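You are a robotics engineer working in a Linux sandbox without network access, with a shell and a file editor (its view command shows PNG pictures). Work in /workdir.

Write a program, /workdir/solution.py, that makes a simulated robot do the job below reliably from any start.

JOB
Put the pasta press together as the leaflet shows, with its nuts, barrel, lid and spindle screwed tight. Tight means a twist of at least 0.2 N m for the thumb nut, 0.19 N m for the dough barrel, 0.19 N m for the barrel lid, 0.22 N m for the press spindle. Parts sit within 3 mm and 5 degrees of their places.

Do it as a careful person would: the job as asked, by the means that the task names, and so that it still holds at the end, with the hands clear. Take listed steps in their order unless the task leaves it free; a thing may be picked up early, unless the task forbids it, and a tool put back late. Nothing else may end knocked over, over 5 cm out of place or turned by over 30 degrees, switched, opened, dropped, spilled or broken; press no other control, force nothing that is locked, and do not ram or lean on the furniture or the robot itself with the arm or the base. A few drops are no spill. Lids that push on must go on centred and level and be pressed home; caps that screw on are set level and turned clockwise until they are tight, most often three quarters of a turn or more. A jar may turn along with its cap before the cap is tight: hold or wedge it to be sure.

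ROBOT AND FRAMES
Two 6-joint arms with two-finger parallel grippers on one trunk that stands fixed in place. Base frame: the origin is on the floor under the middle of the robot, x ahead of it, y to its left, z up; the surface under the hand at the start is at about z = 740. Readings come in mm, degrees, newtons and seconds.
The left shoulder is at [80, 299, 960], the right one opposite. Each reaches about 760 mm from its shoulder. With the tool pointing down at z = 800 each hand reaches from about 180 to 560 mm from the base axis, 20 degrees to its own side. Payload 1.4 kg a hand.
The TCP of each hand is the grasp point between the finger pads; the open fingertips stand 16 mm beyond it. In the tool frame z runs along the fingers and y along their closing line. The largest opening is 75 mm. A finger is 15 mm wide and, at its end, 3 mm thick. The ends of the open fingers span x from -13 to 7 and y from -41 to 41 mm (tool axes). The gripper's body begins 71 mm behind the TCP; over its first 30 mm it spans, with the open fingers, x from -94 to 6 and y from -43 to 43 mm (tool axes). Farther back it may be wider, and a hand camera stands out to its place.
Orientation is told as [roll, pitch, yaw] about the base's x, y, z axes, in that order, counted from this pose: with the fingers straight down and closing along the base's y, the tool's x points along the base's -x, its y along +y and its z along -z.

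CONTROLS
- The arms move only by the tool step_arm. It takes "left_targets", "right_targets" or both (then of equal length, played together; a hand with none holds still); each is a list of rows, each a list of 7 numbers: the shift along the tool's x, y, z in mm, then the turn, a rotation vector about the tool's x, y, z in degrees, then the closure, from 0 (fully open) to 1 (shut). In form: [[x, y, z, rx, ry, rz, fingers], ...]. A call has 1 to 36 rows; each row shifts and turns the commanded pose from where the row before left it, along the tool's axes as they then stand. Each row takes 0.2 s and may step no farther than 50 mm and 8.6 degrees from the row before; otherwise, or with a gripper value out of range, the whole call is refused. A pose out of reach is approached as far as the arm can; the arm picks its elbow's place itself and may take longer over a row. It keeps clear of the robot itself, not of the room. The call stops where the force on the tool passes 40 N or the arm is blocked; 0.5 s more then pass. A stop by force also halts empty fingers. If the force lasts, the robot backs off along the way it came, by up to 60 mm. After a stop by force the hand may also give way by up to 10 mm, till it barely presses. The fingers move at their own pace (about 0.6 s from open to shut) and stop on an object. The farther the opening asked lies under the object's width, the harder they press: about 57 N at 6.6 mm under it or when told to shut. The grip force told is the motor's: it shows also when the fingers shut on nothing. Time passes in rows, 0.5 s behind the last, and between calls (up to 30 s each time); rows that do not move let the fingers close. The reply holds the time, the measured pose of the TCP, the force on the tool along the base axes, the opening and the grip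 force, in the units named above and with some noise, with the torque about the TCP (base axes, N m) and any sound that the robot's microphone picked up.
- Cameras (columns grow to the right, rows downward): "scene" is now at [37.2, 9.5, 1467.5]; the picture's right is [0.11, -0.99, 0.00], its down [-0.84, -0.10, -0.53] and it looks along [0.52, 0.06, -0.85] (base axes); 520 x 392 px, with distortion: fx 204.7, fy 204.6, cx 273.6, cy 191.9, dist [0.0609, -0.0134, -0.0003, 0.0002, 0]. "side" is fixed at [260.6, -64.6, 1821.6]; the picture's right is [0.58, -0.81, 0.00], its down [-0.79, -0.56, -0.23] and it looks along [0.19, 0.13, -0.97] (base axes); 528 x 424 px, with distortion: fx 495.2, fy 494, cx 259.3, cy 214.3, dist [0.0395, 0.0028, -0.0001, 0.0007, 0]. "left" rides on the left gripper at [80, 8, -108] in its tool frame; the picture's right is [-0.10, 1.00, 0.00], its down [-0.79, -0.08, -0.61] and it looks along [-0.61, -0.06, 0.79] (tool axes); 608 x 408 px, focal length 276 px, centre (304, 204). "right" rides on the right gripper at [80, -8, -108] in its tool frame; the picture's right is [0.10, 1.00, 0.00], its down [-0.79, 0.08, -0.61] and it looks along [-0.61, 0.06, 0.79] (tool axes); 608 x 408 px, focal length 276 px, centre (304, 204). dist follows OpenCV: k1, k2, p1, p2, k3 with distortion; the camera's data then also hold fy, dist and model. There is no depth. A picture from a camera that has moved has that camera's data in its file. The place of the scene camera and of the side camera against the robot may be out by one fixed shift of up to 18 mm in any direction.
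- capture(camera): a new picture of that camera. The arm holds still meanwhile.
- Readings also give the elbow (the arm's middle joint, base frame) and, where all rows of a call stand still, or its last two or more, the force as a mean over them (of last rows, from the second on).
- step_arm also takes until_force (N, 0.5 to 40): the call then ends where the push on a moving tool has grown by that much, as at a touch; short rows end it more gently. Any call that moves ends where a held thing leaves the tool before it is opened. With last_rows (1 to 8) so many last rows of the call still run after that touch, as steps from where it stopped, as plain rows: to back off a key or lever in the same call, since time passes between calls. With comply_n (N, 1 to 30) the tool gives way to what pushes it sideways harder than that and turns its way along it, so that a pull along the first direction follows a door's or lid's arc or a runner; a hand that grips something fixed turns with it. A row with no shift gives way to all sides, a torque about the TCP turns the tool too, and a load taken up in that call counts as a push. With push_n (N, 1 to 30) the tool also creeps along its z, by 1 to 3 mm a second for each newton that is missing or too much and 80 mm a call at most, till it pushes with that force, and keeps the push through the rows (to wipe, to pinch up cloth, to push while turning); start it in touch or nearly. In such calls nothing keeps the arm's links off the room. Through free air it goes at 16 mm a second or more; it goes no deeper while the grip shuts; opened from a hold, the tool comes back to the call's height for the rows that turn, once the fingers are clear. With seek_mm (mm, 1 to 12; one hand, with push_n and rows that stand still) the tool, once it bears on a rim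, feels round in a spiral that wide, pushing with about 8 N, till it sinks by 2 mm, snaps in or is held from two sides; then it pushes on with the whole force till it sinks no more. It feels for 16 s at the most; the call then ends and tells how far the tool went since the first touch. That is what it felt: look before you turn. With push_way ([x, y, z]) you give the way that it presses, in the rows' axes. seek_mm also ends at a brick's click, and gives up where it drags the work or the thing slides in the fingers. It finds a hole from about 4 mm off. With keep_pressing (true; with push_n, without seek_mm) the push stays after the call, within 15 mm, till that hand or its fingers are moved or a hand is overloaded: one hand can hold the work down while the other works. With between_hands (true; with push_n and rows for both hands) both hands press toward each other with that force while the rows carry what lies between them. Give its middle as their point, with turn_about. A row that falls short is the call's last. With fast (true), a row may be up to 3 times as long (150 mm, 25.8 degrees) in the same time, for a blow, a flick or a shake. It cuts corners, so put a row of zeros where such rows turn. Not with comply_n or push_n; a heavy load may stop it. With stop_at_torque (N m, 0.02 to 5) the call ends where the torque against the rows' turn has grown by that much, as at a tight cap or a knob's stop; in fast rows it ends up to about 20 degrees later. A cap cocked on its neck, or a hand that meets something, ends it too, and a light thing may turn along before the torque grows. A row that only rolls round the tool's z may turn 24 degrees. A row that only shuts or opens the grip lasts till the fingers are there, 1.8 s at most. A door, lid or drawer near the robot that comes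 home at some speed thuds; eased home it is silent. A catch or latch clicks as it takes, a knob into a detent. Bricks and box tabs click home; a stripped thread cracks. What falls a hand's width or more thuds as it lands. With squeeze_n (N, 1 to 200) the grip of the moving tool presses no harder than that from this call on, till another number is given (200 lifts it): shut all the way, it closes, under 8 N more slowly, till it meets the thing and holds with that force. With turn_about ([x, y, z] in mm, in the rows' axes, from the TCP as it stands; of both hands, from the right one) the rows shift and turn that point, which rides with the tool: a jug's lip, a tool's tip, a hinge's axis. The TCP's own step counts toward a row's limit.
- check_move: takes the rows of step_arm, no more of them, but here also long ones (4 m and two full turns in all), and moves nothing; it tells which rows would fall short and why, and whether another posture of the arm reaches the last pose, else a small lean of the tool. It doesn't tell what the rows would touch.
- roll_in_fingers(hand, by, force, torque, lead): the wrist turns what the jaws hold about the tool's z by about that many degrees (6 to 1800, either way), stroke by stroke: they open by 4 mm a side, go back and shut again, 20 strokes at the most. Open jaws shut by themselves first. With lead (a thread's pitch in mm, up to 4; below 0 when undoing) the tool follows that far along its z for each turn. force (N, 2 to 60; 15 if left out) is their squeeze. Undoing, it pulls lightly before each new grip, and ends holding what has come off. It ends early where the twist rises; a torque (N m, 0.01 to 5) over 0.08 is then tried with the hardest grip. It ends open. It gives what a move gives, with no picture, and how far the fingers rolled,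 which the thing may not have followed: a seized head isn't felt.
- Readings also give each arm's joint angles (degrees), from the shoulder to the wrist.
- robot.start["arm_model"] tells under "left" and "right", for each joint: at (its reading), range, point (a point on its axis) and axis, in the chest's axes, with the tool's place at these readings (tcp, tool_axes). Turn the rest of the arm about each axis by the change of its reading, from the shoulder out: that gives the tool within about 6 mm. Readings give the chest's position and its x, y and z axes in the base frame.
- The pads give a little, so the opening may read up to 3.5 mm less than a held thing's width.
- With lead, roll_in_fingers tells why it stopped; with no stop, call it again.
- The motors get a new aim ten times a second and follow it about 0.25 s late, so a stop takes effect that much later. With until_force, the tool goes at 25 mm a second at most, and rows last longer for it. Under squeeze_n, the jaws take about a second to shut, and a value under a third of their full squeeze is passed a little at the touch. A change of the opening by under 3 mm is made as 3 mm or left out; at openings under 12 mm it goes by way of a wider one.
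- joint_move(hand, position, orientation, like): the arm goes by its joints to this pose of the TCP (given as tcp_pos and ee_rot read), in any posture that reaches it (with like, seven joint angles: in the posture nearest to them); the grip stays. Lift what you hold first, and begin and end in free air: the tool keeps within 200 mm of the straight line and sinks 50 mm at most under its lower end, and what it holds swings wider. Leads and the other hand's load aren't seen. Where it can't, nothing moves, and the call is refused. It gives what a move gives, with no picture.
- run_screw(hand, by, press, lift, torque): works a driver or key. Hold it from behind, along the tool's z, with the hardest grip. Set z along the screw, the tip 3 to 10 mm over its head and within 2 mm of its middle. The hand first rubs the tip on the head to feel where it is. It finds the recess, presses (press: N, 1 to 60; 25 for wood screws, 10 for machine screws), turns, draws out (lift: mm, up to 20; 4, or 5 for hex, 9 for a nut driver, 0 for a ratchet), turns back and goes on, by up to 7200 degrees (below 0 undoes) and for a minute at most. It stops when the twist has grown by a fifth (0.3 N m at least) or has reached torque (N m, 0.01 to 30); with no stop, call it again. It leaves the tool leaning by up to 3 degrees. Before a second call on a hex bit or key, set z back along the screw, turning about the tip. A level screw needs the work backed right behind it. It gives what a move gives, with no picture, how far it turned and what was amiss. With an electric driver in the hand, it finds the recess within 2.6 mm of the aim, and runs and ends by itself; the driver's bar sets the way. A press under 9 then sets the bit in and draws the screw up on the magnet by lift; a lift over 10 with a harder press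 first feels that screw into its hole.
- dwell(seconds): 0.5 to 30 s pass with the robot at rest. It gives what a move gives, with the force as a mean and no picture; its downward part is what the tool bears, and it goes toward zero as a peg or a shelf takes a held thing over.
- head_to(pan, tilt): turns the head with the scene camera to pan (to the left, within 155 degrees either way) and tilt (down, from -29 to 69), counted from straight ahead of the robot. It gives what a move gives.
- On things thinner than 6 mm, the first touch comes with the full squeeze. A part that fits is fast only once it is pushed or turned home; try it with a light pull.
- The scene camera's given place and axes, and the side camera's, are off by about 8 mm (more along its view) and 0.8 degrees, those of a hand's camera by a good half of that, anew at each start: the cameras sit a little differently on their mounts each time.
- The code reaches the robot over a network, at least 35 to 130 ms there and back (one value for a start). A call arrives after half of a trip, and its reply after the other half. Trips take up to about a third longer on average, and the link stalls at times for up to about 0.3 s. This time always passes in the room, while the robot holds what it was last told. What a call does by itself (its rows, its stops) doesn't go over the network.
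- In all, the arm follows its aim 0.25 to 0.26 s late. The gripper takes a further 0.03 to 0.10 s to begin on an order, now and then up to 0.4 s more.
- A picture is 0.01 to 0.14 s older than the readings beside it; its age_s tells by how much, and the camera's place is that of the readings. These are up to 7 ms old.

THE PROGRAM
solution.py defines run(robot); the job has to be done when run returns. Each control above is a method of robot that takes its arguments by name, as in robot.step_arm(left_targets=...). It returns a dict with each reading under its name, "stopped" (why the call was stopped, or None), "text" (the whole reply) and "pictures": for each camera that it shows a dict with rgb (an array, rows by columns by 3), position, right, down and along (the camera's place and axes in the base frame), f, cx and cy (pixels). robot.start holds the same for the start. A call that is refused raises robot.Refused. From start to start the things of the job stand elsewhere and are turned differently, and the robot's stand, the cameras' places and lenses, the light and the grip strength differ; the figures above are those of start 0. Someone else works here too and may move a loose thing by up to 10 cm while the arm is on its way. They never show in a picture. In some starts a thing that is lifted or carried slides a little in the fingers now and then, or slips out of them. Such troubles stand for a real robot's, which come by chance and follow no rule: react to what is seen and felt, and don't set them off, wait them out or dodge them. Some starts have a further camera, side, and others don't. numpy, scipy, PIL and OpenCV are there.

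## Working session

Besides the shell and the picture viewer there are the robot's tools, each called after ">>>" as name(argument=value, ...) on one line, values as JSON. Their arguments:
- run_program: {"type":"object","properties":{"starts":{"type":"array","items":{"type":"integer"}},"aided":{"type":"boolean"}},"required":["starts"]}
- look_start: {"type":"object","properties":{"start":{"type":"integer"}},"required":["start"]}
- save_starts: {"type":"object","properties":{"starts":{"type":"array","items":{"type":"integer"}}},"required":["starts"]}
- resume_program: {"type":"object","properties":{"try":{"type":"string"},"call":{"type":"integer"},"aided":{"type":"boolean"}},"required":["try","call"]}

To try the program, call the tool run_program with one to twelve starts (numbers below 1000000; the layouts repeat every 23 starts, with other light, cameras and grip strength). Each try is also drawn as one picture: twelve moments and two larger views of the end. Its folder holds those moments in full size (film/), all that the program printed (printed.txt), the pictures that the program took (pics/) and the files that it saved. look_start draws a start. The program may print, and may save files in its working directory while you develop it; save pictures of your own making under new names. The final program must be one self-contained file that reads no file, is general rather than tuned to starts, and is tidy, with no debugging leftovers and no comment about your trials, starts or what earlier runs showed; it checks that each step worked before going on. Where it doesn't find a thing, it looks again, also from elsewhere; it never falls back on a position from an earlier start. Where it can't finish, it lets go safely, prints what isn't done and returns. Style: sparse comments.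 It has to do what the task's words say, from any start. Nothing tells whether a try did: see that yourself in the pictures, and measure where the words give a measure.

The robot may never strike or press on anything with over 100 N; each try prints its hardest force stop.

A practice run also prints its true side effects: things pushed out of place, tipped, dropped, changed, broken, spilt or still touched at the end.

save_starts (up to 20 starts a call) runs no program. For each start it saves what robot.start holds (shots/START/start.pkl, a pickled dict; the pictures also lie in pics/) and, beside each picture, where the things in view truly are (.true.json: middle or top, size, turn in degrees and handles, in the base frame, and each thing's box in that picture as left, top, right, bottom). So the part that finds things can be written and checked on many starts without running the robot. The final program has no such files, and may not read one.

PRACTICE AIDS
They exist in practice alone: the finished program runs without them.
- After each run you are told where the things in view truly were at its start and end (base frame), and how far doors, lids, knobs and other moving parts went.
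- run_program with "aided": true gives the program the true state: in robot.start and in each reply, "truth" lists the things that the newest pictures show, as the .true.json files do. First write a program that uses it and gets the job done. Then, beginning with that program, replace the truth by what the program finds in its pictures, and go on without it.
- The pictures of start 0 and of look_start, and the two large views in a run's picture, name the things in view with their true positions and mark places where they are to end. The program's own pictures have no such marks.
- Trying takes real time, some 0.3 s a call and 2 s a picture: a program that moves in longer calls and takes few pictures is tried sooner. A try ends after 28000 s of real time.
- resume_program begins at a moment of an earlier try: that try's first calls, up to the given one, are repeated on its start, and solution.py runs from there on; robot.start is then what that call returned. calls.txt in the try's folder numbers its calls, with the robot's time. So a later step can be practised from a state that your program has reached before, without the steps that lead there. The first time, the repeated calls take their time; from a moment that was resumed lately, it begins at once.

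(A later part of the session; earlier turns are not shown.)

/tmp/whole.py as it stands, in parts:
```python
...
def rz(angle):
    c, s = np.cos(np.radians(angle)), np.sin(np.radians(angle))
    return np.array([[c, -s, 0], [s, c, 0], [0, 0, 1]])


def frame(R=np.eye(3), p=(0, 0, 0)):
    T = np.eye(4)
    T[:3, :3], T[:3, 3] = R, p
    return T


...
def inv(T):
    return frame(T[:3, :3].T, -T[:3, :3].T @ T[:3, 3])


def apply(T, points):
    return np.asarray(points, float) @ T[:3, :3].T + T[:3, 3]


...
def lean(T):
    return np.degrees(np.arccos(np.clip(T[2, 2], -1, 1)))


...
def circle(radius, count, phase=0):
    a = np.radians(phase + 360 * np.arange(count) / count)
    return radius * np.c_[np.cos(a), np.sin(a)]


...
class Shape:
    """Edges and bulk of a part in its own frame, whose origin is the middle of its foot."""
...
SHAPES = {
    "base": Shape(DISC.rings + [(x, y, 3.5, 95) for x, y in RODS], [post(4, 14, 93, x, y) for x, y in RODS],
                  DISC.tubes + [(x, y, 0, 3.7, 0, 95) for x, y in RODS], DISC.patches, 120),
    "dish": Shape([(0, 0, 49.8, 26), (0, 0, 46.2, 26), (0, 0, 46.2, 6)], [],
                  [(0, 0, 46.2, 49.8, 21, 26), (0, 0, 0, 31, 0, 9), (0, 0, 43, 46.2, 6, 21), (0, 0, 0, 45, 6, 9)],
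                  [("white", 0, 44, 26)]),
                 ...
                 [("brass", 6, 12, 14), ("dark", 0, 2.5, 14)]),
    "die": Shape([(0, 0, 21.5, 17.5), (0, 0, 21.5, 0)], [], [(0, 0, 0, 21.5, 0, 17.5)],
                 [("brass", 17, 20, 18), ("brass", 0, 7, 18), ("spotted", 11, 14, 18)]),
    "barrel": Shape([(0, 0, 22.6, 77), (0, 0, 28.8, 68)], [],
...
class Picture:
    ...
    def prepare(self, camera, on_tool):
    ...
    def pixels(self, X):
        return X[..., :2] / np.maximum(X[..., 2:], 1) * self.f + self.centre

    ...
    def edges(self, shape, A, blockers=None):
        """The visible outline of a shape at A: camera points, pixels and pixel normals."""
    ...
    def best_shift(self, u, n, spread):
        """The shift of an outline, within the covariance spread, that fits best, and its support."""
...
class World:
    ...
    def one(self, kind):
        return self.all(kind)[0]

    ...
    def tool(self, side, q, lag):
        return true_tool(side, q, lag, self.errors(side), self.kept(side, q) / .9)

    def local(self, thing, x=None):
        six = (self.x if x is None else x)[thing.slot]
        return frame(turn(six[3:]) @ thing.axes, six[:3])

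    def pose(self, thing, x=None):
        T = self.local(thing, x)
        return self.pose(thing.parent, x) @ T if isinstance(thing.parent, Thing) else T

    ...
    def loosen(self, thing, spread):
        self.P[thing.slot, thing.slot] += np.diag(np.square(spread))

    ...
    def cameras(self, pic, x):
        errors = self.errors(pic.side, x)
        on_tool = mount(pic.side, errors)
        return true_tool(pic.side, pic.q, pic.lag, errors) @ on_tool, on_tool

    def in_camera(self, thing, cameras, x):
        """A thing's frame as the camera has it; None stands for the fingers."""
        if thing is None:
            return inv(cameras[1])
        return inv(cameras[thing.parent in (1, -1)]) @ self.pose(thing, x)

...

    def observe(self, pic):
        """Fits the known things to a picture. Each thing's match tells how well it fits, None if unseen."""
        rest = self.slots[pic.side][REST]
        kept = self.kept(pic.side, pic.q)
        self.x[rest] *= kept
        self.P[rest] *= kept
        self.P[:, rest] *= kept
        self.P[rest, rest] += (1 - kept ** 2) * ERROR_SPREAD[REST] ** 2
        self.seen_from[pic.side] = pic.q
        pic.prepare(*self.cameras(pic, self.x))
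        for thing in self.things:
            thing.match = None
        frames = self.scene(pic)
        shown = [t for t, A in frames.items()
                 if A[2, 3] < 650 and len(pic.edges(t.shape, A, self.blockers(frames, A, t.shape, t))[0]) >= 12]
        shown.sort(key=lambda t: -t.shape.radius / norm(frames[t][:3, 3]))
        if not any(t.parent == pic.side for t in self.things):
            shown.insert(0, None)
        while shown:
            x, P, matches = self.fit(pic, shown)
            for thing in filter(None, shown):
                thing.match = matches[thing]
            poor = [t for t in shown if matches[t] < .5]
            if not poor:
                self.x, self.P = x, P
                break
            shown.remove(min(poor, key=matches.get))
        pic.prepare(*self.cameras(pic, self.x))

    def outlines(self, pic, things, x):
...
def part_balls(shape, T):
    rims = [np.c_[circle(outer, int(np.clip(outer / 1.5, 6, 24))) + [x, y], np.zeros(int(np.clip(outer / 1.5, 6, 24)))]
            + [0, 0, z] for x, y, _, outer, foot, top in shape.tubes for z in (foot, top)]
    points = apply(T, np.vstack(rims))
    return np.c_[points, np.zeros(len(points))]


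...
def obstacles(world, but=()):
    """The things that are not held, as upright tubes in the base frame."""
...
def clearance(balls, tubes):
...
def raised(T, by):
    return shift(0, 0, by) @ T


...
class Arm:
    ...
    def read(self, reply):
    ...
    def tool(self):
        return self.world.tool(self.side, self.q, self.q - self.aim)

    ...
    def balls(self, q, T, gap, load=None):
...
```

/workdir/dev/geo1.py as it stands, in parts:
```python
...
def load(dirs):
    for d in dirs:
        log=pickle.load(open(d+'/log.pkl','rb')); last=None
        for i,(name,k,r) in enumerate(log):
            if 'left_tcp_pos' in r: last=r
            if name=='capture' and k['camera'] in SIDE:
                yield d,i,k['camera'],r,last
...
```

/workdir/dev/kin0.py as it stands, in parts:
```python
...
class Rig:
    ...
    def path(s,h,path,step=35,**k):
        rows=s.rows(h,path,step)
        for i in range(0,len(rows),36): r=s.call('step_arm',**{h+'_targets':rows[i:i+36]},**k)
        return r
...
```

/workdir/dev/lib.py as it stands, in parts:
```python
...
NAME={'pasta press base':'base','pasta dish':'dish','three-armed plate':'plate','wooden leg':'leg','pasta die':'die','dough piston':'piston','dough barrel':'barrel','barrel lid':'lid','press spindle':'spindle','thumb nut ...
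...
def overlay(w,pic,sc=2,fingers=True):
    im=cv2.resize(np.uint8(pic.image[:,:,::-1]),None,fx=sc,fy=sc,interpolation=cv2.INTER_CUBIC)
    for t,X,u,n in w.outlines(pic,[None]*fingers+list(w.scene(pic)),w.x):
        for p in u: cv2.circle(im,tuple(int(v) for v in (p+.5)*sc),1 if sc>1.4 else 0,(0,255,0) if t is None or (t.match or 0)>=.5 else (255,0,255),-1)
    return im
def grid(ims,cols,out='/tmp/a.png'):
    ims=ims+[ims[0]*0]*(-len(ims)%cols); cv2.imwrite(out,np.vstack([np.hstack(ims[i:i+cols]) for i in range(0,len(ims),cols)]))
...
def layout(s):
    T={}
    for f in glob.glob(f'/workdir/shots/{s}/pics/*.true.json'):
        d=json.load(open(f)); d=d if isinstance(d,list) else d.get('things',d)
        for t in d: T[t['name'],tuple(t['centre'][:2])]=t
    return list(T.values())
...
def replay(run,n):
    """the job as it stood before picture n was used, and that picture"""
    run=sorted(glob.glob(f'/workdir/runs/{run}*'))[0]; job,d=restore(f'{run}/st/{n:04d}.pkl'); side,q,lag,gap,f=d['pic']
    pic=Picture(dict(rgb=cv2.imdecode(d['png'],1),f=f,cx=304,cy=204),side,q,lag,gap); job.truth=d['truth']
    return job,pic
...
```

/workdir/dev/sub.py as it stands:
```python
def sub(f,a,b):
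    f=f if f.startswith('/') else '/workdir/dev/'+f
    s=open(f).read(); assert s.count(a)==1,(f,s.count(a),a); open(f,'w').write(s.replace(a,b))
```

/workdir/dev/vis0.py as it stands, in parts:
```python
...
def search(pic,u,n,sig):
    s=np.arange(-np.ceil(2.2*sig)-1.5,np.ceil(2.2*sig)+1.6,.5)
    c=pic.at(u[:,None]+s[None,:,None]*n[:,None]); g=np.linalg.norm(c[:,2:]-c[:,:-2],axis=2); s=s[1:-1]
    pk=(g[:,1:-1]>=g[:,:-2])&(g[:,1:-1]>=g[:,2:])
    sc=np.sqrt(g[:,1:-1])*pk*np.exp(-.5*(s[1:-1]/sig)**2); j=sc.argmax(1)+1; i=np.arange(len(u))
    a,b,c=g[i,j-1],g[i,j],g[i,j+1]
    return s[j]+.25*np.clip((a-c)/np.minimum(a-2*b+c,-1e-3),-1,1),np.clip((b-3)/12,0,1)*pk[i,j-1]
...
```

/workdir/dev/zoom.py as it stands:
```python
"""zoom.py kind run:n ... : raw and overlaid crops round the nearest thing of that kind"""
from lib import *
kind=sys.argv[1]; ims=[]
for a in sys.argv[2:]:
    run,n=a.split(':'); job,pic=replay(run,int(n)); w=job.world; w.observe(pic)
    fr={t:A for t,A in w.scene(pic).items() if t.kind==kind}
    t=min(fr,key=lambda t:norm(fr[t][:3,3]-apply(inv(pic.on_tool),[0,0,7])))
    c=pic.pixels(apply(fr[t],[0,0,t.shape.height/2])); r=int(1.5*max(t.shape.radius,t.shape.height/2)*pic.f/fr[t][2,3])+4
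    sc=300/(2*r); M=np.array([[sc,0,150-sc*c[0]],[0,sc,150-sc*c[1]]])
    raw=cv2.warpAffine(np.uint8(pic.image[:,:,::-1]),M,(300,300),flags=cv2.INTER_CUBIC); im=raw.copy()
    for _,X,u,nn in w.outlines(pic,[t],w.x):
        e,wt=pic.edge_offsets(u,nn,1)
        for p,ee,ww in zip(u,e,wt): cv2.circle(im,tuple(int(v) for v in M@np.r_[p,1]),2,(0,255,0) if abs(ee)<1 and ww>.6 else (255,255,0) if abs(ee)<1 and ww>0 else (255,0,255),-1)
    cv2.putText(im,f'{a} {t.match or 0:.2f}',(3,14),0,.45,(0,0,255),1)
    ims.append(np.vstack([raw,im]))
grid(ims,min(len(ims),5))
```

```bash
cd /workdir/dev; python zoom.py spindle 034_start2:1062 034_start2:1066 034_start2:1117 034_start2:1119 034_start5:879; cp /tmp/a.png /tmp/b.png; python - <<'EOF'
from lib import *
ims=[]
for n in (875,877,884,888):
    job,pic=replay('034_start5',n); job.world.observe(pic); im=overlay(job.world,pic,sc=1.2)
    p=pic.pixels(apply(inv(pic.camera),[424,-321,795])); cv2.circle(im,tuple(int(v*1.2) for v in p),30,(0,0,255),1); ims.append(im)
grid(ims,2)
EOF
grep -v "settle\|stroke\|tighten\|STOPPED\|send stopped\|back " /workdir/runs/034_start2/out.txt | awk '{n=substr($2,2)+0} n>=1120 && n<=1200' | grep -v " look " | cut -c1-180 | head -12
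```

```text
1624s #1121 held 0.77 [15.73  1.11 53.31] [-0.51  0.38 -2.55] 25.8 truth (290,-11 z178-239 yaw-90 tilt5)
1630s #1127 held 0.8 [15.55  1.03 53.44] [-0.51  0.27 -2.78] 25.8 truth (287,-11 z173-232 yaw-90 tilt4)
1633s #1129 peck spindle (0, 0) [0.1  1.22 5.65] [0.15 0.35 0.67] lean 0.46 [ 0.03  1.97 -0.58 -0.26  0.08  0.01]
1635s #1130 then [-0.14  0.56  0.57]
1636s #1132 held 0.78 [15.36  0.95 53.59] [-0.51  0.17 -3.03] 25.8 truth (286,-14 z174-232 yaw-91 tilt3)
1643s #1140 held 0.82 [15.18  0.94 53.75] [-0.46  0.07 -3.19] 25.8 truth (288,-12 z173-233 yaw-90 tilt4)
1650s #1145 peck spindle (0, 0) [ 0.29 -0.48  3.82] [ 0.39 -1.25  0.64] lean 0.36 [ 0.1   2.01 -0.64 -0.23  0.17 -0.02]
1651s #1146 then [ 0.54 -1.11  0.45]
1652s #1148 held 0.79 [15.05  0.84 53.85] [-0.38 -0.01 -3.31] 25.8 truth (286,-18 z173-231 yaw-90 tilt3)
1654s #1150 held 0.79 [14.89  0.83 53.98] [-0.3  -0.1  -3.39] 25.8 truth (289,-13 z173-233 yaw-91 tilt4)
1656s #1151 peck spindle [2. 0.] [2.77 0.41 4.94] [ 2.44 -0.04  0.78] lean 0.13 [ 0.08  2.04 -0.66 -0.18  0.2   0.05]
1658s #1152 then [ 2.54 -0.12  0.49]
```

View /tmp/b.png

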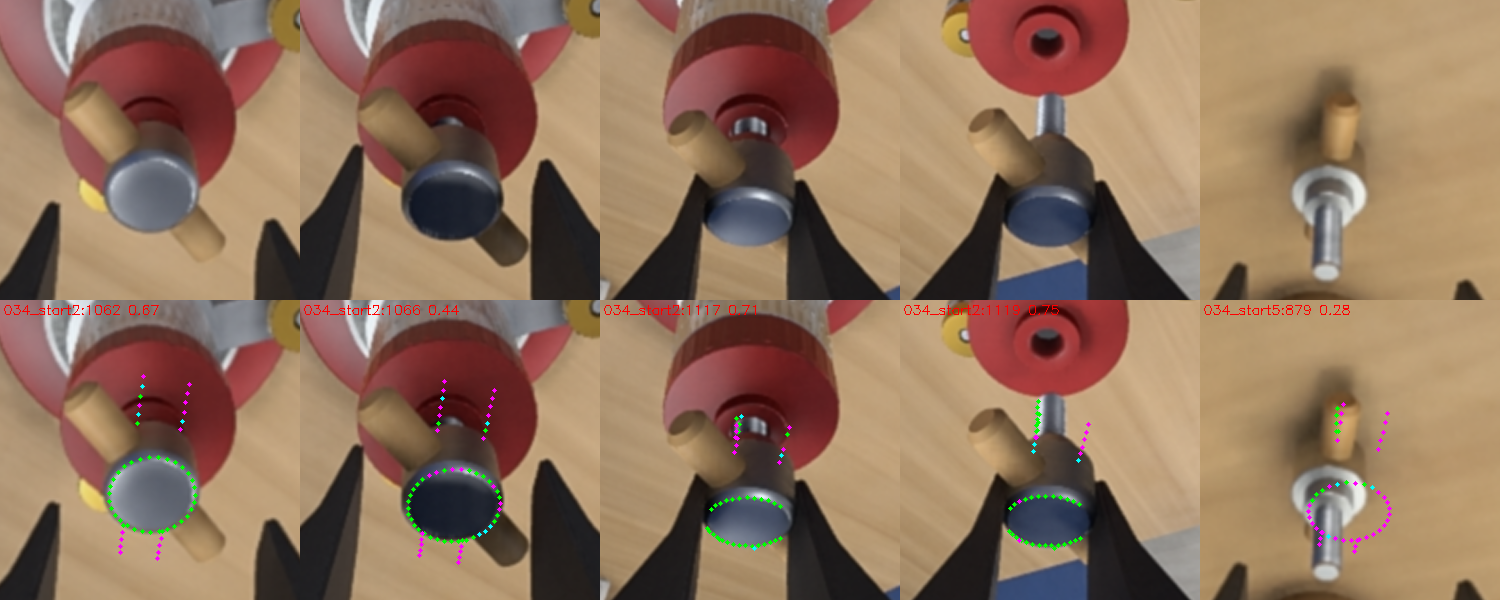

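View /tmp/a.png

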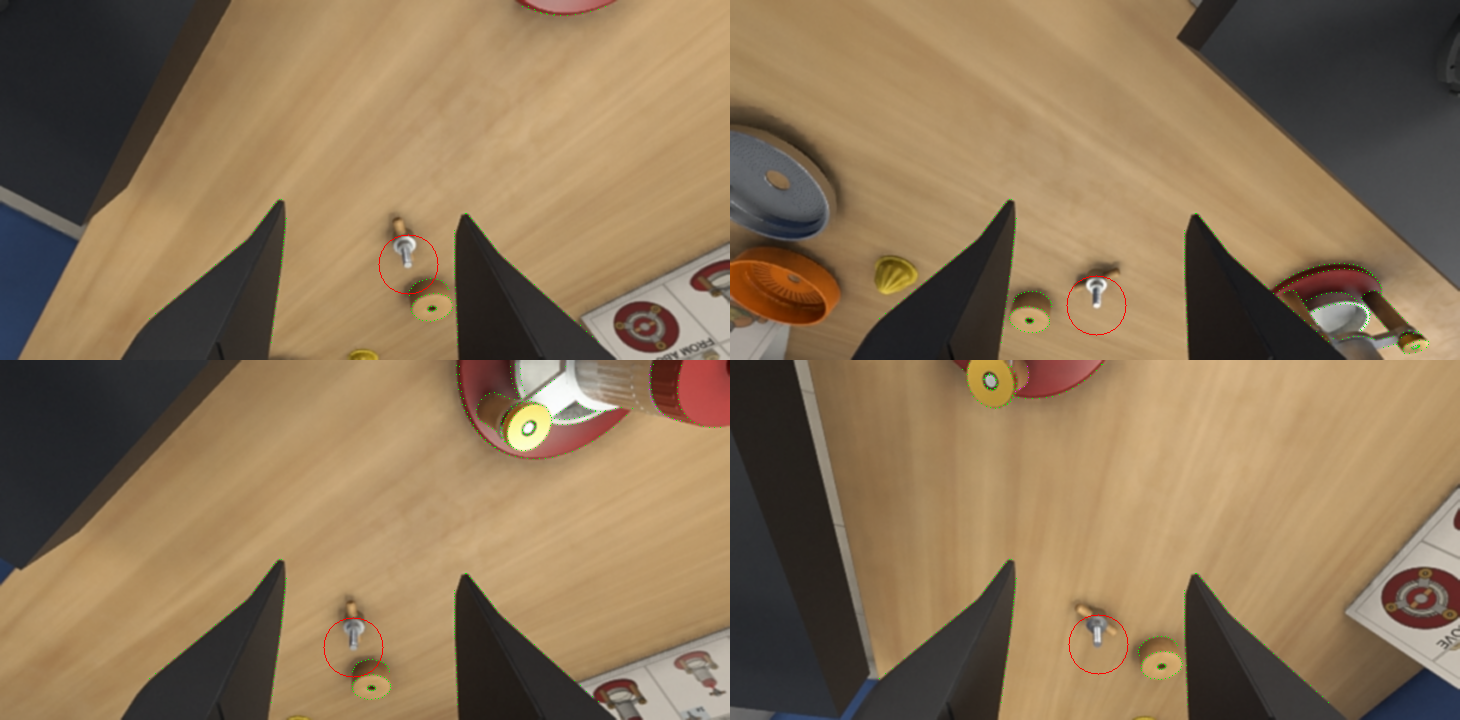

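```bash
cd /workdir/dev; cat > hist.py <<'EOF'
"""hist.py run kind : true poses of loose parts over time, when they change"""
from lib import *
last=None
for f in sorted(glob.glob(f'/workdir/runs/{sys.argv[1]}/st/*.pkl')):
    d=pickle.load(open(f,'rb')); cur=sorted((t['centre'],t['yaw'],t['tilt']) for t in d['truth'] if NAME.get(t['name'])==sys.argv[2])
    if cur and cur!=last: print(d['n'],round(d['t']),cur); last=cur
EOF
python hist.py 034_start5 spindle; awk '{n=substr($2,2)+0} n>=866 && n<=871' /workdir/runs/034_start5/out.txt | cut -c1-150; sed -n 868,872p /workdir/runs/034_start5/calls.txt | cut -c1-200; ls /workdir/runs/034_start5/; cat /workdir/runs/034_start5/printed.txt | tail -5
```

```text
51 114 [([388.0, -368.0, 767.0], 114.0, 0)]
468 807 [([411.0, -349.0, 764.0], 157.0, 117)]
470 814 [([424.0, -321.0, 767.0], 152.0, 180)]
1414s #866 look base:0.91 dish:0.93 leg:0.76 leg:0.71 plate:0.81 nut:0.84 nut:0.92 barrel:0.96 lid:0.83 holder:0.99
1414s #866 CHECK lid 0.83 [ -0.57  -0.32 148.37] 0.79 truth (294,-22 z149-171 yaw-177 tilt0) (294,-22 z0-95 yaw-56 tilt0)
1414s #866 FITTED lid 0.83 [ -0.39  -0.19 149.  ] truth (294,-22 z149-171 yaw-177 tilt0) (294,-22 z0-95 yaw-56 tilt0)
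1414s #866 CHECKPOINT lid
1414s #866 INSERT spindle 0 0.63 right Grip(yaw=-59.788579926469914, tilt=20, hold=Hold(pinch=48, width=26, opening=48, wall=0, short=0)) Grip(yaw=49.
1427s #870 look spindle:0.00 holder:0.87
1427s #870 SETBACK the spindle is not where it was
868 1422.5 s joint_move
869 1426.7 s step_arm
870 1426.9 s capture
871 1427.8 s joint_move
872 1429.0 s step_arm
calls.txt
ck_0047.pkl
ck_0077.pkl
ck_0097.pkl
ck_0129.pkl
ck_0130.pkl
ck_0165.pkl
ck_0166.pkl
ck_0198.pkl
ck_0199.pkl
ck_0227.pkl
ck_0228.pkl
ck_0251.pkl
ck_0252.pkl
ck_0280.pkl
ck_0334.pkl
ck_0361.pkl
ck_0456.pkl
ck_0485.pkl
ck_0616.pkl
ck_0651.pkl
ck_0652.pkl
ck_0702.pkl
ck_0739.pkl
ck_0765.pkl
ck_0768.pkl
ck_0821.pkl
ck_0866.pkl
film
film.png
out.txt
ov
pics
printed.txt
sends.pkl
solution.py
st
Setback: a spindle was not found
Setback: a spindle was not found
Setback: a spindle was not found
Stopping: too many setbacks
Not done: spindle
```

```bash
cd /workdir/dev; grep -v "stroke\|tighten\|STOPPED\|send stopped\|back " /workdir/runs/034_start5/out.txt | awk '{n=substr($2,2)+0} n>=455 && n<=476' | cut -c1-220; python - <<'EOF'
from lib import *
import os
fs=sorted(int(f[:4]) for f in os.listdir('/workdir/runs/034_start5/st'))
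print([n for n in fs if 450<n<480])
for t in layout(5):
    if NAME.get(t['name']) in ('nut','spindle','holder'): print(t['name'],t['centre'])
EOF
```

```text
794s #456 look base:0.88 dish:0.81 leg:0.76 leg:0.66 plate:0.90 nut:0.84 nut:0.89 die:0.21 spindle:0.78 holder:0.92
794s #456 CHECK nut 0.84 [-57.07 -32.85  81.45] 0.45 truth (235,7 z82-96 yaw41 tilt0) (298,-88 z82-96 yaw88 tilt0) (294,-22 z0-95 yaw-56 tilt0)
794s #456 FITTED nut 0.84 [-57.16 -33.    82.  ] truth (235,7 z82-96 yaw41 tilt0) (298,-88 z82-96 yaw88 tilt0) (294,-22 z0-95 yaw-56 tilt0)
794s #456 CHECKPOINT nut
794s #456 INSERT nut 2 0.82 right Grip(yaw=-40.03528069923517, tilt=0, hold=Hold(pinch=13.5, width=26.6, opening=48, wall=0, short=0)) Grip(yaw=119.45506364988378, tilt=0, hold=Hold(pinch=13.5, width=26.6, opening=48, wa
798s #458 look nut:0.71 spindle:0.80 holder:0.93
799s #460 look nut:0.53 spindle:0.73 holder:0.82
799s #460 settle [ 0.63  2.   -0.23  0.17 -0.1   0.76]
801s #461 settle [ 0.22  2.04 -0.26  0.11  0.28  0.27]
802s #462 settle [ 0.01 -2.84  2.23 -0.71  0.08 -0.03]
803s #463 settle [ 0.88 -0.54  2.17 -0.08 -0.11  0.03]
803s #464 look nut:0.59 spindle:0.79 holder:0.85
803s #464 settle [ 1.   -0.72  1.53 -0.   -0.08  0.08]
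804s #465 settle [ 0.52 -0.43  0.4   0.13  0.09 -0.05]
804s #465 take nut pinch at [-1.67  0.    6.6 ] lean [-0.05  0.15  0.05]
806s #466 gap 25.4 59.3
807s #468 look nut*:0.89 spindle:0.13 holder:0.93
807s #468 held 0.89 [-1.4   0.24 20.32] [-0.28  1.13  0.  ] 25.4 truth (407,-397 z36-50 yaw-34 tilt0) (235,7 z82-96 yaw41 tilt0) (298,-88 z82-96 yaw88 tilt0)
814s #470 look base:0.78 dish:0.84 leg:0.89 leg:0.71 plate:0.92 nut*:0.76 nut:0.84 nut:0.95 die:0.18 barrel:0.95
814s #470 held 0.76 [-1.3   0.26 20.11] [0.23 0.73 0.01] 25.4 truth (347,17 z120-135 yaw126 tilt1) (235,7 z82-96 yaw41 tilt0) (298,-88 z82-96 yaw88 tilt0)
816s #472 look base:0.78 dish:0.86 leg:0.81 leg:0.68 plate:0.89 nut*:0.79 nut:0.72 nut:0.94 die:0.16
816s #472 held 0.79 [-1.36  0.22 20.08] [0.76 0.15 0.01] 25.4 truth (349,17 z104-119 yaw126 tilt1) (235,7 z82-96 yaw41 tilt0) (298,-88 z82-96 yaw88 tilt0)
816s #472 settle [ 1.56 -1.14 -2.37 -0.42 -0.03 -0.41]
817s #473 settle [-2.3   0.56  2.15  0.1   0.14 -0.6 ]
818s #474 settle [-0.34  1.33  2.24  0.03 -0.52 -0.28]
819s #475 settle [ 0.27  0.9   2.03  0.06 -0.48 -0.33]
820s #476 settle [ 0.77  0.15  1.96  0.05 -0.5  -0.46]
[456, 458, 460, 464, 468, 470, 472, 477]
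press spindle [388.0, -368.0, 767.0]
thumb nut [421.0, -464.0, 747.0]
thumb nut [380.0, -206.0, 747.0]
thumb nut [439.0, -169.0, 747.0]
spindle holder [525.0, -365.0, 755.0]
```

```bash
cd /workdir/dev; python - <<'EOF'
from lib import *
ims=[]
for n in (464,468):
    job,pic=replay('034_start5',n); job.world.observe(pic); im=overlay(job.world,pic,sc=1.2); ims.append(im)
grid(ims,2)
job,pic=replay('034_start5',464); w=job.world; arm=job.active; t=job.busy
for gap in (48,26):
    print(gap,[round(clearance(arm.balls(arm.q,raised(arm.tool(),z),gap),obstacles(w,[t])),1) for z in (0,10,20,35)])
print([round(clearance(part_balls(t.shape,raised(w.pose(t),z)),obstacles(w,[t])),1) for z in (0,10,20,35)])
EOF
```

```text
48 [17.5, 17.1, 17.0, 16.7]
26 [7.2, 6.8, 6.7, 6.5]
[19.5, 14.8, 5.0, -0.0]
```

View /tmp/a.png

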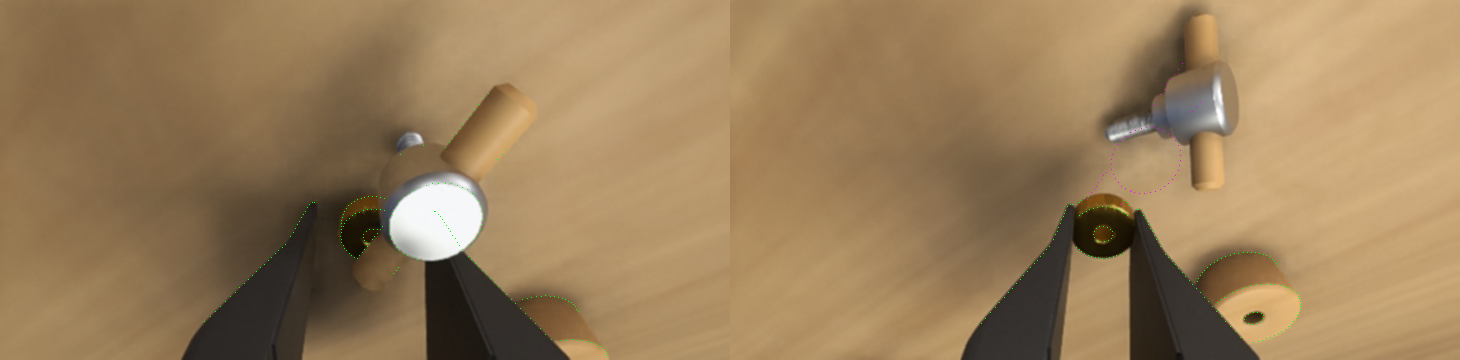

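```bash
cd /workdir/runs; python - <<'EOF'
import glob,os,re,collections
t0=min(os.path.getmtime(f) for f in glob.glob('034_*/ck_*.pkl'))
for d in sorted(glob.glob('034_*')):
    L=open(d+'/out.txt').read().splitlines()
    cks=sorted(glob.glob(d+'/ck_*.pkl')); 
    T={int(l.split()[1][1:]):int(l.split()[0][:-1]) for l in L if 'CHECKPOINT' in l}
    print(d[9:],L[-1],[(T[int(f[-8:-4])],round((os.path.getmtime(f)-t0)/60)) for f in cks[::7]+cks[-1:]], 'pics',len(glob.glob(d+'/st/*')),'stops',sum('STOPPED' in l for l in L))
EOF
grep -h "ASIDE" 034_*/out.txt | awk '{print $4}' | sort | uniq -c; du -sh /workdir/runs; df -h /workdir | tail -1
```

```text
0 2125s #1490 END cpu 101 [(70, 0), (312, 8), (450, 12), (612, 18), (778, 23), (915, 28), (1437, 58), (1792, 70), (2117, 83)] pics 264 stops 71
10 2119s #1427 END cpu 132 [(74, 2), (357, 11), (681, 21), (1486, 62), (1645, 67)] pics 286 stops 56
12 1641s #1065 END cpu 79 [(70, 0), (260, 7), (623, 25), (1197, 59), (1633, 74), (1633, 74)] pics 151 stops 82
15 1781s #1092 END cpu 98 [(72, 2), (370, 11), (527, 16), (1037, 41), (1418, 60), (1773, 70)] pics 187 stops 54
19 1562s #934 END cpu 76 [(71, 0), (309, 8), (445, 13), (1080, 49), (1344, 62), (1554, 68)] pics 147 stops 54
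2 1936s #1315 END cpu 115 [(71, 2), (334, 11), (463, 15), (1241, 57), (1501, 66), (1927, 79)] pics 216 stops 75
21 1667s #1001 END cpu 90 [(72, 2), (288, 8), (463, 15), (1162, 51), (1397, 60), (1659, 69)] pics 171 stops 52
22 1610s #954 END cpu 87 [(72, 2), (320, 10), (424, 14), (1137, 52), (1391, 62), (1603, 68)] pics 161 stops 53
3 1645s #1023 END cpu 89 [(71, 0), (333, 8), (483, 14), (923, 39), (1276, 58), (1637, 70)] pics 175 stops 56
5 1930s #1161 END cpu 122 [(74, 2), (318, 10), (574, 22), (1166, 54), (1414, 64)] pics 264 stops 59
7 1780s #1163 END cpu 86 [(72, 2), (314, 10), (486, 16), (1246, 59), (1565, 69), (1771, 77)] pics 162 stops 89
8 2079s #1948 END cpu 147 [(71, 2), (280, 9), (416, 14), (572, 19), (711, 24), (856, 28), (991, 33), (1132, 38), (1257, 42), (1404, 47), (1531, 51), (1671, 56), (1798, 60), (1941, 63), (2070, 65), (2070, 65)] pics 491 stops 0
      5 barrel
      1 die
      5 dish
      4 leg
     23 lid
     17 nut
      4 piston
      1 plate
4.0G	/workdir/runs
/dev/vda        252G  6.4G   75G   8% /
```

```bash
cd /workdir/dev; python - <<'EOF'
import glob,re,collections,numpy as np
# false/true torque stops by row and kind of stroke
R=collections.Counter(); peaks=[]
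for d in sorted(glob.glob('/workdir/runs/034*')):
    L=open(d+'/out.txt').read().splitlines(); h=9; first=True
    for i,l in enumerate(L):
        w=l.split()
        if w[2]=='back': h=float(w[4]); first=True
        if w[2]=='peck': h=9; first=True
        if w[2]=='STOPPED' and 'torque' in l:
            row=int(re.search(r'row (\d+)',l)[1]); ms=[]
            for x in L[i+3:]:
                if x.split()[2]!='tighten': break
                ms.append(float(re.findall(r'\[([^\]]+)\]',x)[1].split()[2]))
            true=bool(ms) and ms[-1]>.65
            R[('fast' if h>1.6 else 'slow','first' if first else 'again','TRUE' if true else 'false',min(row//3*3,12))]+=1; first=False
            if true and len(peaks)<12: peaks.append(ms)
for k in sorted(R): print(k,R[k])
for p in peaks: print(p)
EOF
```

```text
('fast', 'again', 'TRUE', 3) 3
('fast', 'again', 'false', 0) 3
('fast', 'again', 'false', 3) 119
('fast', 'again', 'false', 6) 5
('fast', 'again', 'false', 9) 36
('fast', 'again', 'false', 12) 43
('fast', 'first', 'TRUE', 3) 1
('fast', 'first', 'TRUE', 9) 1
('fast', 'first', 'false', 3) 30
('fast', 'first', 'false', 6) 151
('fast', 'first', 'false', 9) 22
('fast', 'first', 'false', 12) 45
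('slow', 'again', 'TRUE', 3) 2
('slow', 'again', 'TRUE', 6) 2
('slow', 'again', 'TRUE', 9) 3
('slow', 'again', 'TRUE', 12) 28
('slow', 'again', 'false', 3) 44
('slow', 'again', 'false', 6) 2
('slow', 'again', 'false', 12) 24
('slow', 'first', 'TRUE', 3) 3
('slow', 'first', 'TRUE', 9) 1
('slow', 'first', 'TRUE', 12) 22
('slow', 'first', 'false', 3) 9
('slow', 'first', 'false', 6) 80
('slow', 'first', 'false', 9) 9
('slow', 'first', 'false', 12) 12
[0.36, 0.34, 0.43, 0.47, 0.47, 0.52, 0.6, 0.67]
[0.35, 0.43, 0.51, 0.51, 0.51, 0.63, 0.67]
[0.56, 0.68]
[0.57, 0.94]
[0.38, 0.41, 0.42, 0.85]
[0.72]
[0.55, 0.77]
[0.32, 0.37, 0.41, 0.44, 0.51, 0.58, 0.6, 0.68]
[0.3, 0.41, 0.43, 0.47, 0.47, 0.62, 0.55, 0.66]
[0.51, 0.58, 0.67]
[0.39, 0.48, 0.48, 0.47, 0.43, 0.49, 0.48, 0.51, 0.63, 0.66]
[0.42, 0.48, 0.44, 0.52, 0.55, 0.59, 0.62, 0.61, 0.7]
```

```bash
cd /workdir/runs; for s in 0 8 2 7 22; do echo "== $s"; grep -h "SITE\|HAUL\|hauled\|base now" 034_start$s/out.txt | sed 's/hold=Hold([^)]*)//; s/\([0-9]\.[0-9]\)[0-9]*/\1/g' | cut -c1-150 | head -$([ $s = 8 ] && echo 13 || echo 10); done
```

```text
== 0
70s #47 SITE [290.  20.] ['leg', 'nut', 'nut']
193s #111 HAUL 1.8 left Grip(yaw=-12.8, tilt=5, ) [460.9  30.2 740.4] [254.0  17.6 740.4]
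220s #134 hauled [266.8  18.1 795.9] [252.5  18.0 795.3] [-3.4   0.6  2.9  10.6 10.5  -1.3] [-1.   1.8  0. ]
224s #138 base now 0.5 [340.1  20.1] 94.5 (331,20 z0-95 yaw94 tilt0)
224s #139 HAUL 0.2 right Grip(yaw=43.8, tilt=5, ) [375.0 -33.9 740.0] [286.0 -45.8 740.0]
249s #153 hauled [277.9 -59.5 794.6] [284.8 -46.9 794.9] [ 2.8 -0.8  1.0 -0.8 -5.5  2.4] [13.  -3.1  1.1]
253s #157 base now 0.5 [288.9   6.6] 53.5 (282,6 z0-95 yaw53 tilt0)
253s #158 HAUL 0.0 left Grip(yaw=-57.8, tilt=5, ) [280.6 -58.2 740.0] [280.8 -45.3 740.0]
285s #178 hauled [281.2 -54.4 795.4] [280.0 -44.   794.9] [ 2.0  0.0  1.7  9.0 -1.5  1.3] [ -2.1 -10.5   0.4]
289s #182 base now 0.5 [289.2   6.4] 53.2 (282,6 z0-95 yaw53 tilt0)
== 8
71s #47 SITE [290.  20.] ['leg']
122s #64 HAUL 2.8 right Grip(yaw=70.9, tilt=15, ) [483.6 -34.5 740.6] [304.1  14.6 740.6]
151s #87 hauled [308.0  17.8 795.2] [303.2  11.9 795.1] [ 3.3 -0.7  1.9  6.7 -6.7  2.9] [13.9  1.5  0.1]
156s #91 base now 0.4 [376.1  -3.2] -50.8 (375,-5 z0-95 yaw-170 tilt0)
156s #92 HAUL 1.5 left Grip(yaw=-20.7, tilt=5, ) [312.4  18.7 740.0] [255.9  31.7  740.0]
186s #109 hauled [246.6  33.9 794.9] [254.4  32.2 794.9] [-1.6 -0.0  1.5 11.6  9.1 -0.7] [ 9.8 -2.2 -2.2]
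190s #113 base now 0.4 [312.5  10.5] -47.7 (310,9 z0-95 yaw-171 tilt0)
190s #114 HAUL 0.0 right Grip(yaw=46.0, tilt=5, ) [320.3  -54.6  740.0] [281.9 -45.5  740.0]
214s #127 hauled [265.4 -62.6 795.5] [280.8 -46.6 794.9] [ 2.5 -0.1  0.2 -4.1 -5.4  1.9] [ 2.8 -6.9 -0.4]
218s #131 base now 0.5 [279.2  -0.3] -76.9 (281,-1 z0-95 yaw164 tilt0)
218s #132 HAUL 0.0 right Grip(yaw=49.7, tilt=5, ) [262.9 -62.2 739.9] [275.3 -44.3 739.9]
235s #148 hauled [264.1 -62.3 796.4] [274.3 -45.5 794.8] [  1.0   0.7  -3.1 -12.    -1.     0.0] [ -6.1 -14.8   6.1]
239s #152 base now 0.5 [281.3  -0.6] -76.2 (281,-1 z0-95 yaw164 tilt0)
== 2
71s #47 SITE [290. -20.] ['dish', 'plate']
161s #91 HAUL 2.2 right Grip(yaw=4.3, tilt=5, ) [ 483.7 -207.6  740.5] [234.6  16.0 740.5]
196s #119 hauled [226.8   8.5 794.8] [233.0  15.9  795.4] [ 2.6  0.6 -2.2  1.5 -5.9  2.6] [  2.3 -12.3  -0.5]
200s #123 base now 0.0 [281.5 -31.4] -65.3 (267,-52 z0-95 yaw-89 tilt0)
212s #131 SITE [290. -20.] []
212s #131 HAUL 0.0 right Grip(yaw=47.4, tilt=5, ) [ 240.7  -106.4  740.0] [260.1 -78.8 740.0]
233s #148 hauled [ 242.3  -104.6  795.7] [259.0 -80.0 794.9 ] [  1.8   -0.8  -4.2  -12.    -1.8   1.7] [ -5.7 -18.8   4.7]
237s #152 base now 0.3 [270.2 -47.7 ] 35.1 (268,-51 z0-95 yaw-88 tilt0)
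237s #153 HAUL 0.0 right Grip(yaw=47.1, tilt=5, ) [ 240.6 -105.6  739.9] [263.3  -80.3 739.9]
253s #168 hauled [280.8 -73.1 796.3] [262.2 -81.5 794.8] [ 1.2 -0.8 -3.1 -9.5 -2.3  2.8 ] [-3.1 -9.6 -4.1]
== 7
72s #47 SITE [300.  20.] ['dish']
129s #67 HAUL 2.3 left Grip(yaw=-35.8, tilt=5, ) [485.0 129.3 740.4] [264.1  15.4 740.4]
159s #91 hauled [264.7  18.7 794.6] [262.8  16.3 795.3] [-2.9 -1.1  1.7  7.7  7.2 -2.6] [14.4 -2.9 -1.8]
164s #95 base now 0.0 [328.7  41.6] 109.9 (328,52 z0-95 yaw8 tilt0)
178s #103 SITE [300.  20.] []
178s #103 HAUL 0.0 right Grip(yaw=55.2, tilt=5, ) [273.6  13.1 740.0] [253.5  -26.8 740.0]
210s #122 hauled [259.9  -16.4 794.7] [252.5 -28.1 794.9] [-0.2 -0.6  2.8 12.    1.3  1.5] [ 7.8 11.5 -2.7]
214s #126 base now 0.5 [312.8  37.3] 16.3 (315,34 z0-95 yaw16 tilt0)
214s #127 HAUL 0.0 right Grip(yaw=54.3, tilt=5, ) [266.3 -10.8 740.0] [255.1  -28.3 740.0]
231s #142 hauled [252.8 -32.5 794.7] [254.1 -29.6 794.9] [-0.1 -0.4   1.3 11.5  0.2  0.1] [ 3.4  4.5 -1. ]
== 22
72s #47 SITE [290. -30.] ['dish']
130s #68 HAUL 2.5 right Grip(yaw=19.9, tilt=5, ) [ 501.2 -132.3  740.6 ] [254.4 -24.1 740.6 ]
167s #95 hauled [251.4 -32.6 795.0] [252.9 -24.6 795.4] [ 3.2 -1.1  2.3  6.5 -7.4  2.1] [14.7 -1.2 -1.3]
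171s #99 base now 0.3 [319.5 -61.2] -51.4 (323,-64 z0-95 yaw178 tilt0)
171s #100 HAUL 0.1 right Grip(yaw=38.2, tilt=5, ) [ 330.8 -127.5  740.0] [270.0 -92.9 740.0]
188s #109 SITE [290. -20.] []
188s #109 HAUL 0.0 left Grip(yaw=-42.2, tilt=5, ) [264.0 -27.4 740.0] [243.0  26.3 740.0]
220s #130 hauled [251.1  16.3  794.6] [241.8  27.4 794.9] [-0.0 -0.3   2.8 12.    1.9 -0.1] [  8.  -11.7   0.1]
225s #134 base now 0.5 [299.6 -40.8] 37.5 (302,-40 z0-95 yaw158 tilt0)
225s #135 HAUL 0.0 left Grip(yaw=-54.6, tilt=5, ) [258.3  12.7  740.0] [253.1  34.7 740.0]
```

```bash
cd /workdir/dev; python - <<'EOF'
from lib import *
for s,n in ((10,907),(0,1208),(12,761),(15,760),(19,655),(2,847),(21,722),(22,683),(3,709),(5,652),(7,816)):
    out=[]
    for sg in (0,5,10):
        job,pic=replay(f'034_start{s}',n); w=job.world; t=w.one('die'); w.loosen(t,[0,0,0,sg,sg,0]); w.observe(pic)
        out.append(f'{t.match:.2f} z{w.local(t)[2,3]:.1f} lean{lean(w.local(t)):.1f}')
    print(s,' | '.join(out))
for s in (0,2,3,7,12,15,19,21,22):
    T={}
    for f in sorted(glob.glob(f'/workdir/runs/034_start{s}/st/*.pkl'))[-4:]:
        for t in pickle.load(open(f,'rb'))['truth']:
            if NAME.get(t['name']) in ('base','dish','die','piston','barrel','lid','spindle'): T[NAME[t['name']]]=np.array(t['centre'][:2])
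    print(s,{k:tuple(v-T['base']) for k,v in T.items() if k!='base'})
EOF
```

```text
10 0.62 z81.0 lean2.2 | 0.59 z81.0 lean3.3 | 0.79 z82.4 lean12.4
0 0.79 z81.7 lean1.1 | 0.97 z85.0 lean10.6 | 0.97 z85.0 lean11.2
12 0.87 z81.7 lean1.3 | 0.87 z81.9 lean2.7 | 0.96 z85.3 lean11.0
15 0.83 z81.6 lean0.8 | 0.94 z85.5 lean11.6 | 0.95 z85.5 lean12.8
19 0.89 z81.0 lean1.6 | 0.90 z81.2 lean4.8 | 0.94 z81.1 lean6.2
2 0.87 z81.6 lean1.7 | 1.00 z85.6 lean11.0 | 1.00 z85.4 lean12.3
21 0.90 z81.6 lean1.3 | 0.99 z86.2 lean10.9 | 0.99 z86.0 lean12.2
22 0.89 z81.9 lean1.9 | 0.98 z85.9 lean11.4 | 0.97 z85.6 lean12.5
3 0.87 z82.7 lean1.0 | 0.97 z86.1 lean11.2 | 0.98 z86.1 lean13.3
5 0.81 z81.6 lean0.2 | 0.97 z86.0 lean11.3 | 0.98 z85.8 lean12.7
7 0.91 z81.8 lean1.3 | 0.98 z85.4 lean11.0 | 0.98 z85.3 lean11.6
0 {'dish': (0.0, 0.0), 'die': (0.0, 1.0), 'piston': (1.0, 1.0), 'barrel': (1.0, 0.0), 'lid': (1.0, 0.0), 'spindle': (1.0, 0.0)}
2 {'dish': (0.0, 0.0), 'die': (0.0, -1.0), 'piston': (1.0, -2.0), 'barrel': (0.0, -1.0), 'lid': (0.0, -1.0), 'spindle': (0.0, -1.0)}
3 {'dish': (-1.0, 0.0), 'die': (0.0, 1.0), 'piston': (0.0, 0.0), 'barrel': (0.0, 0.0), 'lid': (0.0, 0.0), 'spindle': (0.0, 0.0)}
7 {'dish': (-1.0, 1.0), 'die': (0.0, 0.0), 'piston': (0.0, 0.0), 'barrel': (0.0, 0.0), 'lid': (0.0, 0.0), 'spindle': (0.0, 0.0)}
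12 {'dish': (-1.0, 1.0), 'die': (-1.0, 1.0), 'piston': (0.0, 0.0), 'barrel': (0.0, 1.0), 'lid': (0.0, 1.0), 'spindle': (0.0, 1.0)}
15 {'dish': (0.0, 1.0), 'die': (-1.0, 1.0), 'piston': (0.0, 1.0), 'barrel': (0.0, 0.0), 'lid': (0.0, 0.0), 'spindle': (0.0, 0.0)}
19 {'dish': (-1.0, 0.0), 'die': (0.0, 0.0), 'piston': (0.0, 1.0), 'barrel': (0.0, 0.0), 'lid': (0.0, 0.0), 'spindle': (0.0, 0.0)}
21 {'dish': (0.0, -1.0), 'die': (1.0, 0.0), 'piston': (0.0, -1.0), 'barrel': (1.0, 0.0), 'lid': (1.0, 0.0), 'spindle': (1.0, 0.0)}
22 {'dish': (-1.0, 1.0), 'die': (-1.0, 0.0), 'piston': (-1.0, 0.0), 'barrel': (-1.0, 0.0), 'lid': (-1.0, 0.0), 'spindle': (-1.0, 0.0)}
```

```bash
cd /workdir/dev; python zoom.py die 034_start0:1208 034_start2:847 034_start5:652 034_start5:622 034_start21:722
```

```text
(no output)
```

View /tmp/a.png

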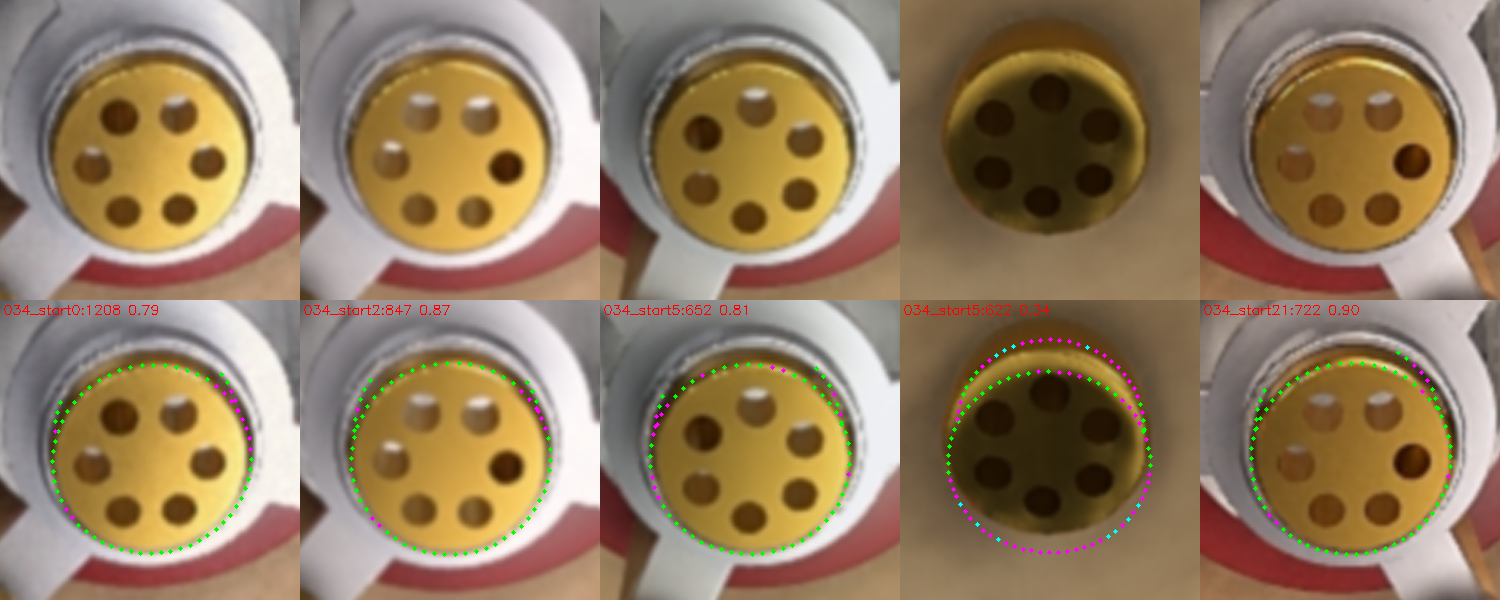

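```bash
cd /workdir/dev; cat sub.py; cat > e.py <<'EOF'
from sub import sub
sub('b_shapes','''Shape([(0, 0, 21.5, 17.5), (0, 0, 21.5, 0)], [], [(0, 0, 0, 21.5, 0, 17.5)],
                 [("brass", 17, 20, 18), ("brass", 0, 7, 18), ("spotted", 11, 14, 18)]),''',
'''Shape([(0, 0, 21.2, 17.5), (0, 0, 21.5, 0)] + [(x, y, 3.9, 17.5) for x, y in circle(12.7, 6)], [],
                 [(0, 0, 0, 21.5, 0, 17.5)], [("brass", 17, 20, 18), ("brass", 0, 7, 18), ("spotted", 11, 14, 18)], 60),''')
sub('c_vision','''    def observe(self, pic):''','''    def find_heading(self, pic, thing):
        """Turns a thing about its axis to where it fits the picture best."""
        pic.prepare(*self.cameras(pic, self.x))
        A = self.in_camera(thing, (pic.camera, pic.on_tool), self.x)

        def support(angle):
            _, u, n = pic.edges(thing.shape, A @ frame(rz(angle)), [])
            return pic.best_shift(u, n, np.eye(2) * (1.5 * pic.f / A[2, 3]) ** 2)[1] if len(u) > 8 else 0

        half = thing.shape.period // 2
        thing.axes = thing.axes @ rz(max(range(-half, half + 1, 3), key=support))

    def observe(self, pic):''')
EOF
python e.py; cat > cal.py <<'EOF'
from lib import *
import re
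def cases(kind,per=4):
    out=[]
    for d in sorted(glob.glob('/workdir/runs/034*')):
        L=[l for l in open(d+'/out.txt').read().splitlines() if ' look ' in l and re.search(kind+r'\*?:',l)]
        ns=[]
        for l in L:
            n=int(l.split()[1][1:]); job,pic=replay(d.split('/')[-1]+'/',n) if 0 else (None,None); ns.append(n)
        out+=[(d.split('/')[-1],n) for n in ns]
    return out
def near(kind,cs,far=190,most=40):
    out=[]
    for run,n in cs:
        d=pickle.load(open(f'/workdir/runs/{run}/st/{n:04d}.pkl','rb'))
        if d['job']['busy'] and d['things'][d['job']['busy'][1]]['kind']==kind: out.append((run,n))
    return out[::max(1,len(out)//most)]
def score(kind,shape,cs,show=False):
    SHAPES[kind]=shape; r=[]
    for run,n in cs:
        job,pic=replay(run,n); w=job.world; t=job.busy
        w.loosen(t,[.7,.7,0,0,0,3*(shape.period>0)]); w.find_heading(pic,t); w.observe(pic)
        _,X,u,nn=next(w.outlines(pic,[t],w.x))
        if len(u)>8: r.append((t.match or 0,pic.support(u,nn).mean()))
        if show: print(run,n,np.array(r[-1]),t.parent if t.parent in (None,1,-1) else 'press')
    return np.mean(r,0)
EOF
python - <<'EOF'
from cal import *
cs=near('die',cases('die'),most=24); print(len(cs))
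def die(R=21.2,r=3.9,c=12.7,z=17.5,Rf=21.5): return Shape([(0,0,R,z),(0,0,Rf,0)]+[(x,y,r,z) for x,y in circle(c,6)],[],[(0,0,0,21.5,0,17.5)],SHAPES['die'].patches,60)
for k,vs in dict(c=(12.4,12.7,13,13.3),r=(3.6,3.9,4.2),R=(20.6,21.2,21.8),z=(17,17.5,18)).items():
    print(k,[(v,score('die',die(**{k:v}),cs).round(3).tolist()) for v in vs])
EOF
```

```text
def sub(f,a,b):
    f=f if f.startswith('/') else '/workdir/dev/'+f
    s=open(f).read(); assert s.count(a)==1,(f,s.count(a),a); open(f,'w').write(s.replace(a,b))Traceback (most recent call last):
  File "/workdir/dev/e.py", line 2, in <module>
    sub('b_shapes','''Shape([(0, 0, 21.5, 17.5), (0, 0, 21.5, 0)], [], [(0, 0, 0, 21.5, 0, 17.5)],
    ~~~^^^^^^^^^^^^^^^^^^^^^^^^^^^^^^^^^^^^^^^^^^^^^^^^^^^^^^^^^^^^^^^^^^^^^^^^^^^^^^^^^^^^^^^^^^^
                     [("brass", 17, 20, 18), ("brass", 0, 7, 18), ("spotted", 11, 14, 18)]),''',
                     ^^^^^^^^^^^^^^^^^^^^^^^^^^^^^^^^^^^^^^^^^^^^^^^^^^^^^^^^^^^^^^^^^^^^^^^^^^^
    '''Shape([(0, 0, 21.2, 17.5), (0, 0, 21.5, 0)] + [(x, y, 3.9, 17.5) for x, y in circle(12.7, 6)], [],
    ^^^^^^^^^^^^^^^^^^^^^^^^^^^^^^^^^^^^^^^^^^^^^^^^^^^^^^^^^^^^^^^^^^^^^^^^^^^^^^^^^^^^^^^^^^^^^^^^^^^^^
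                     [(0, 0, 0, 21.5, 0, 17.5)], [("brass", 17, 20, 18), ("brass", 0, 7, 18), ("spotted", 11, 14, 18)], 60),''')
                     ^^^^^^^^^^^^^^^^^^^^^^^^^^^^^^^^^^^^^^^^^^^^^^^^^^^^^^^^^^^^^^^^^^^^^^^^^^^^^^^^^^^^^^^^^^^^^^^^^^^^^^^^^^^
  File "/workdir/dev/sub.py", line 3, in sub
    s=open(f).read(); assert s.count(a)==1,(f,s.count(a),a); open(f,'w').write(s.replace(a,b))
      ~~~~^^^
FileNotFoundError: [Errno 2] No such file or directory: '/workdir/dev/b_shapes'
Traceback (most recent call last):
  File "<stdin>", line 2, in <module>
  File "/workdir/dev/cal.py", line 15, in near
    d=pickle.load(open(f'/workdir/runs/{run}/st/{n:04d}.pkl','rb'))
                  ~~~~^^^^^^^^^^^^^^^^^^^^^^^^^^^^^^^^^^^^^^^^^^^^
FileNotFoundError: [Errno 2] No such file or directory: '/workdir/runs/034_start0/st/0351.pkl'
```

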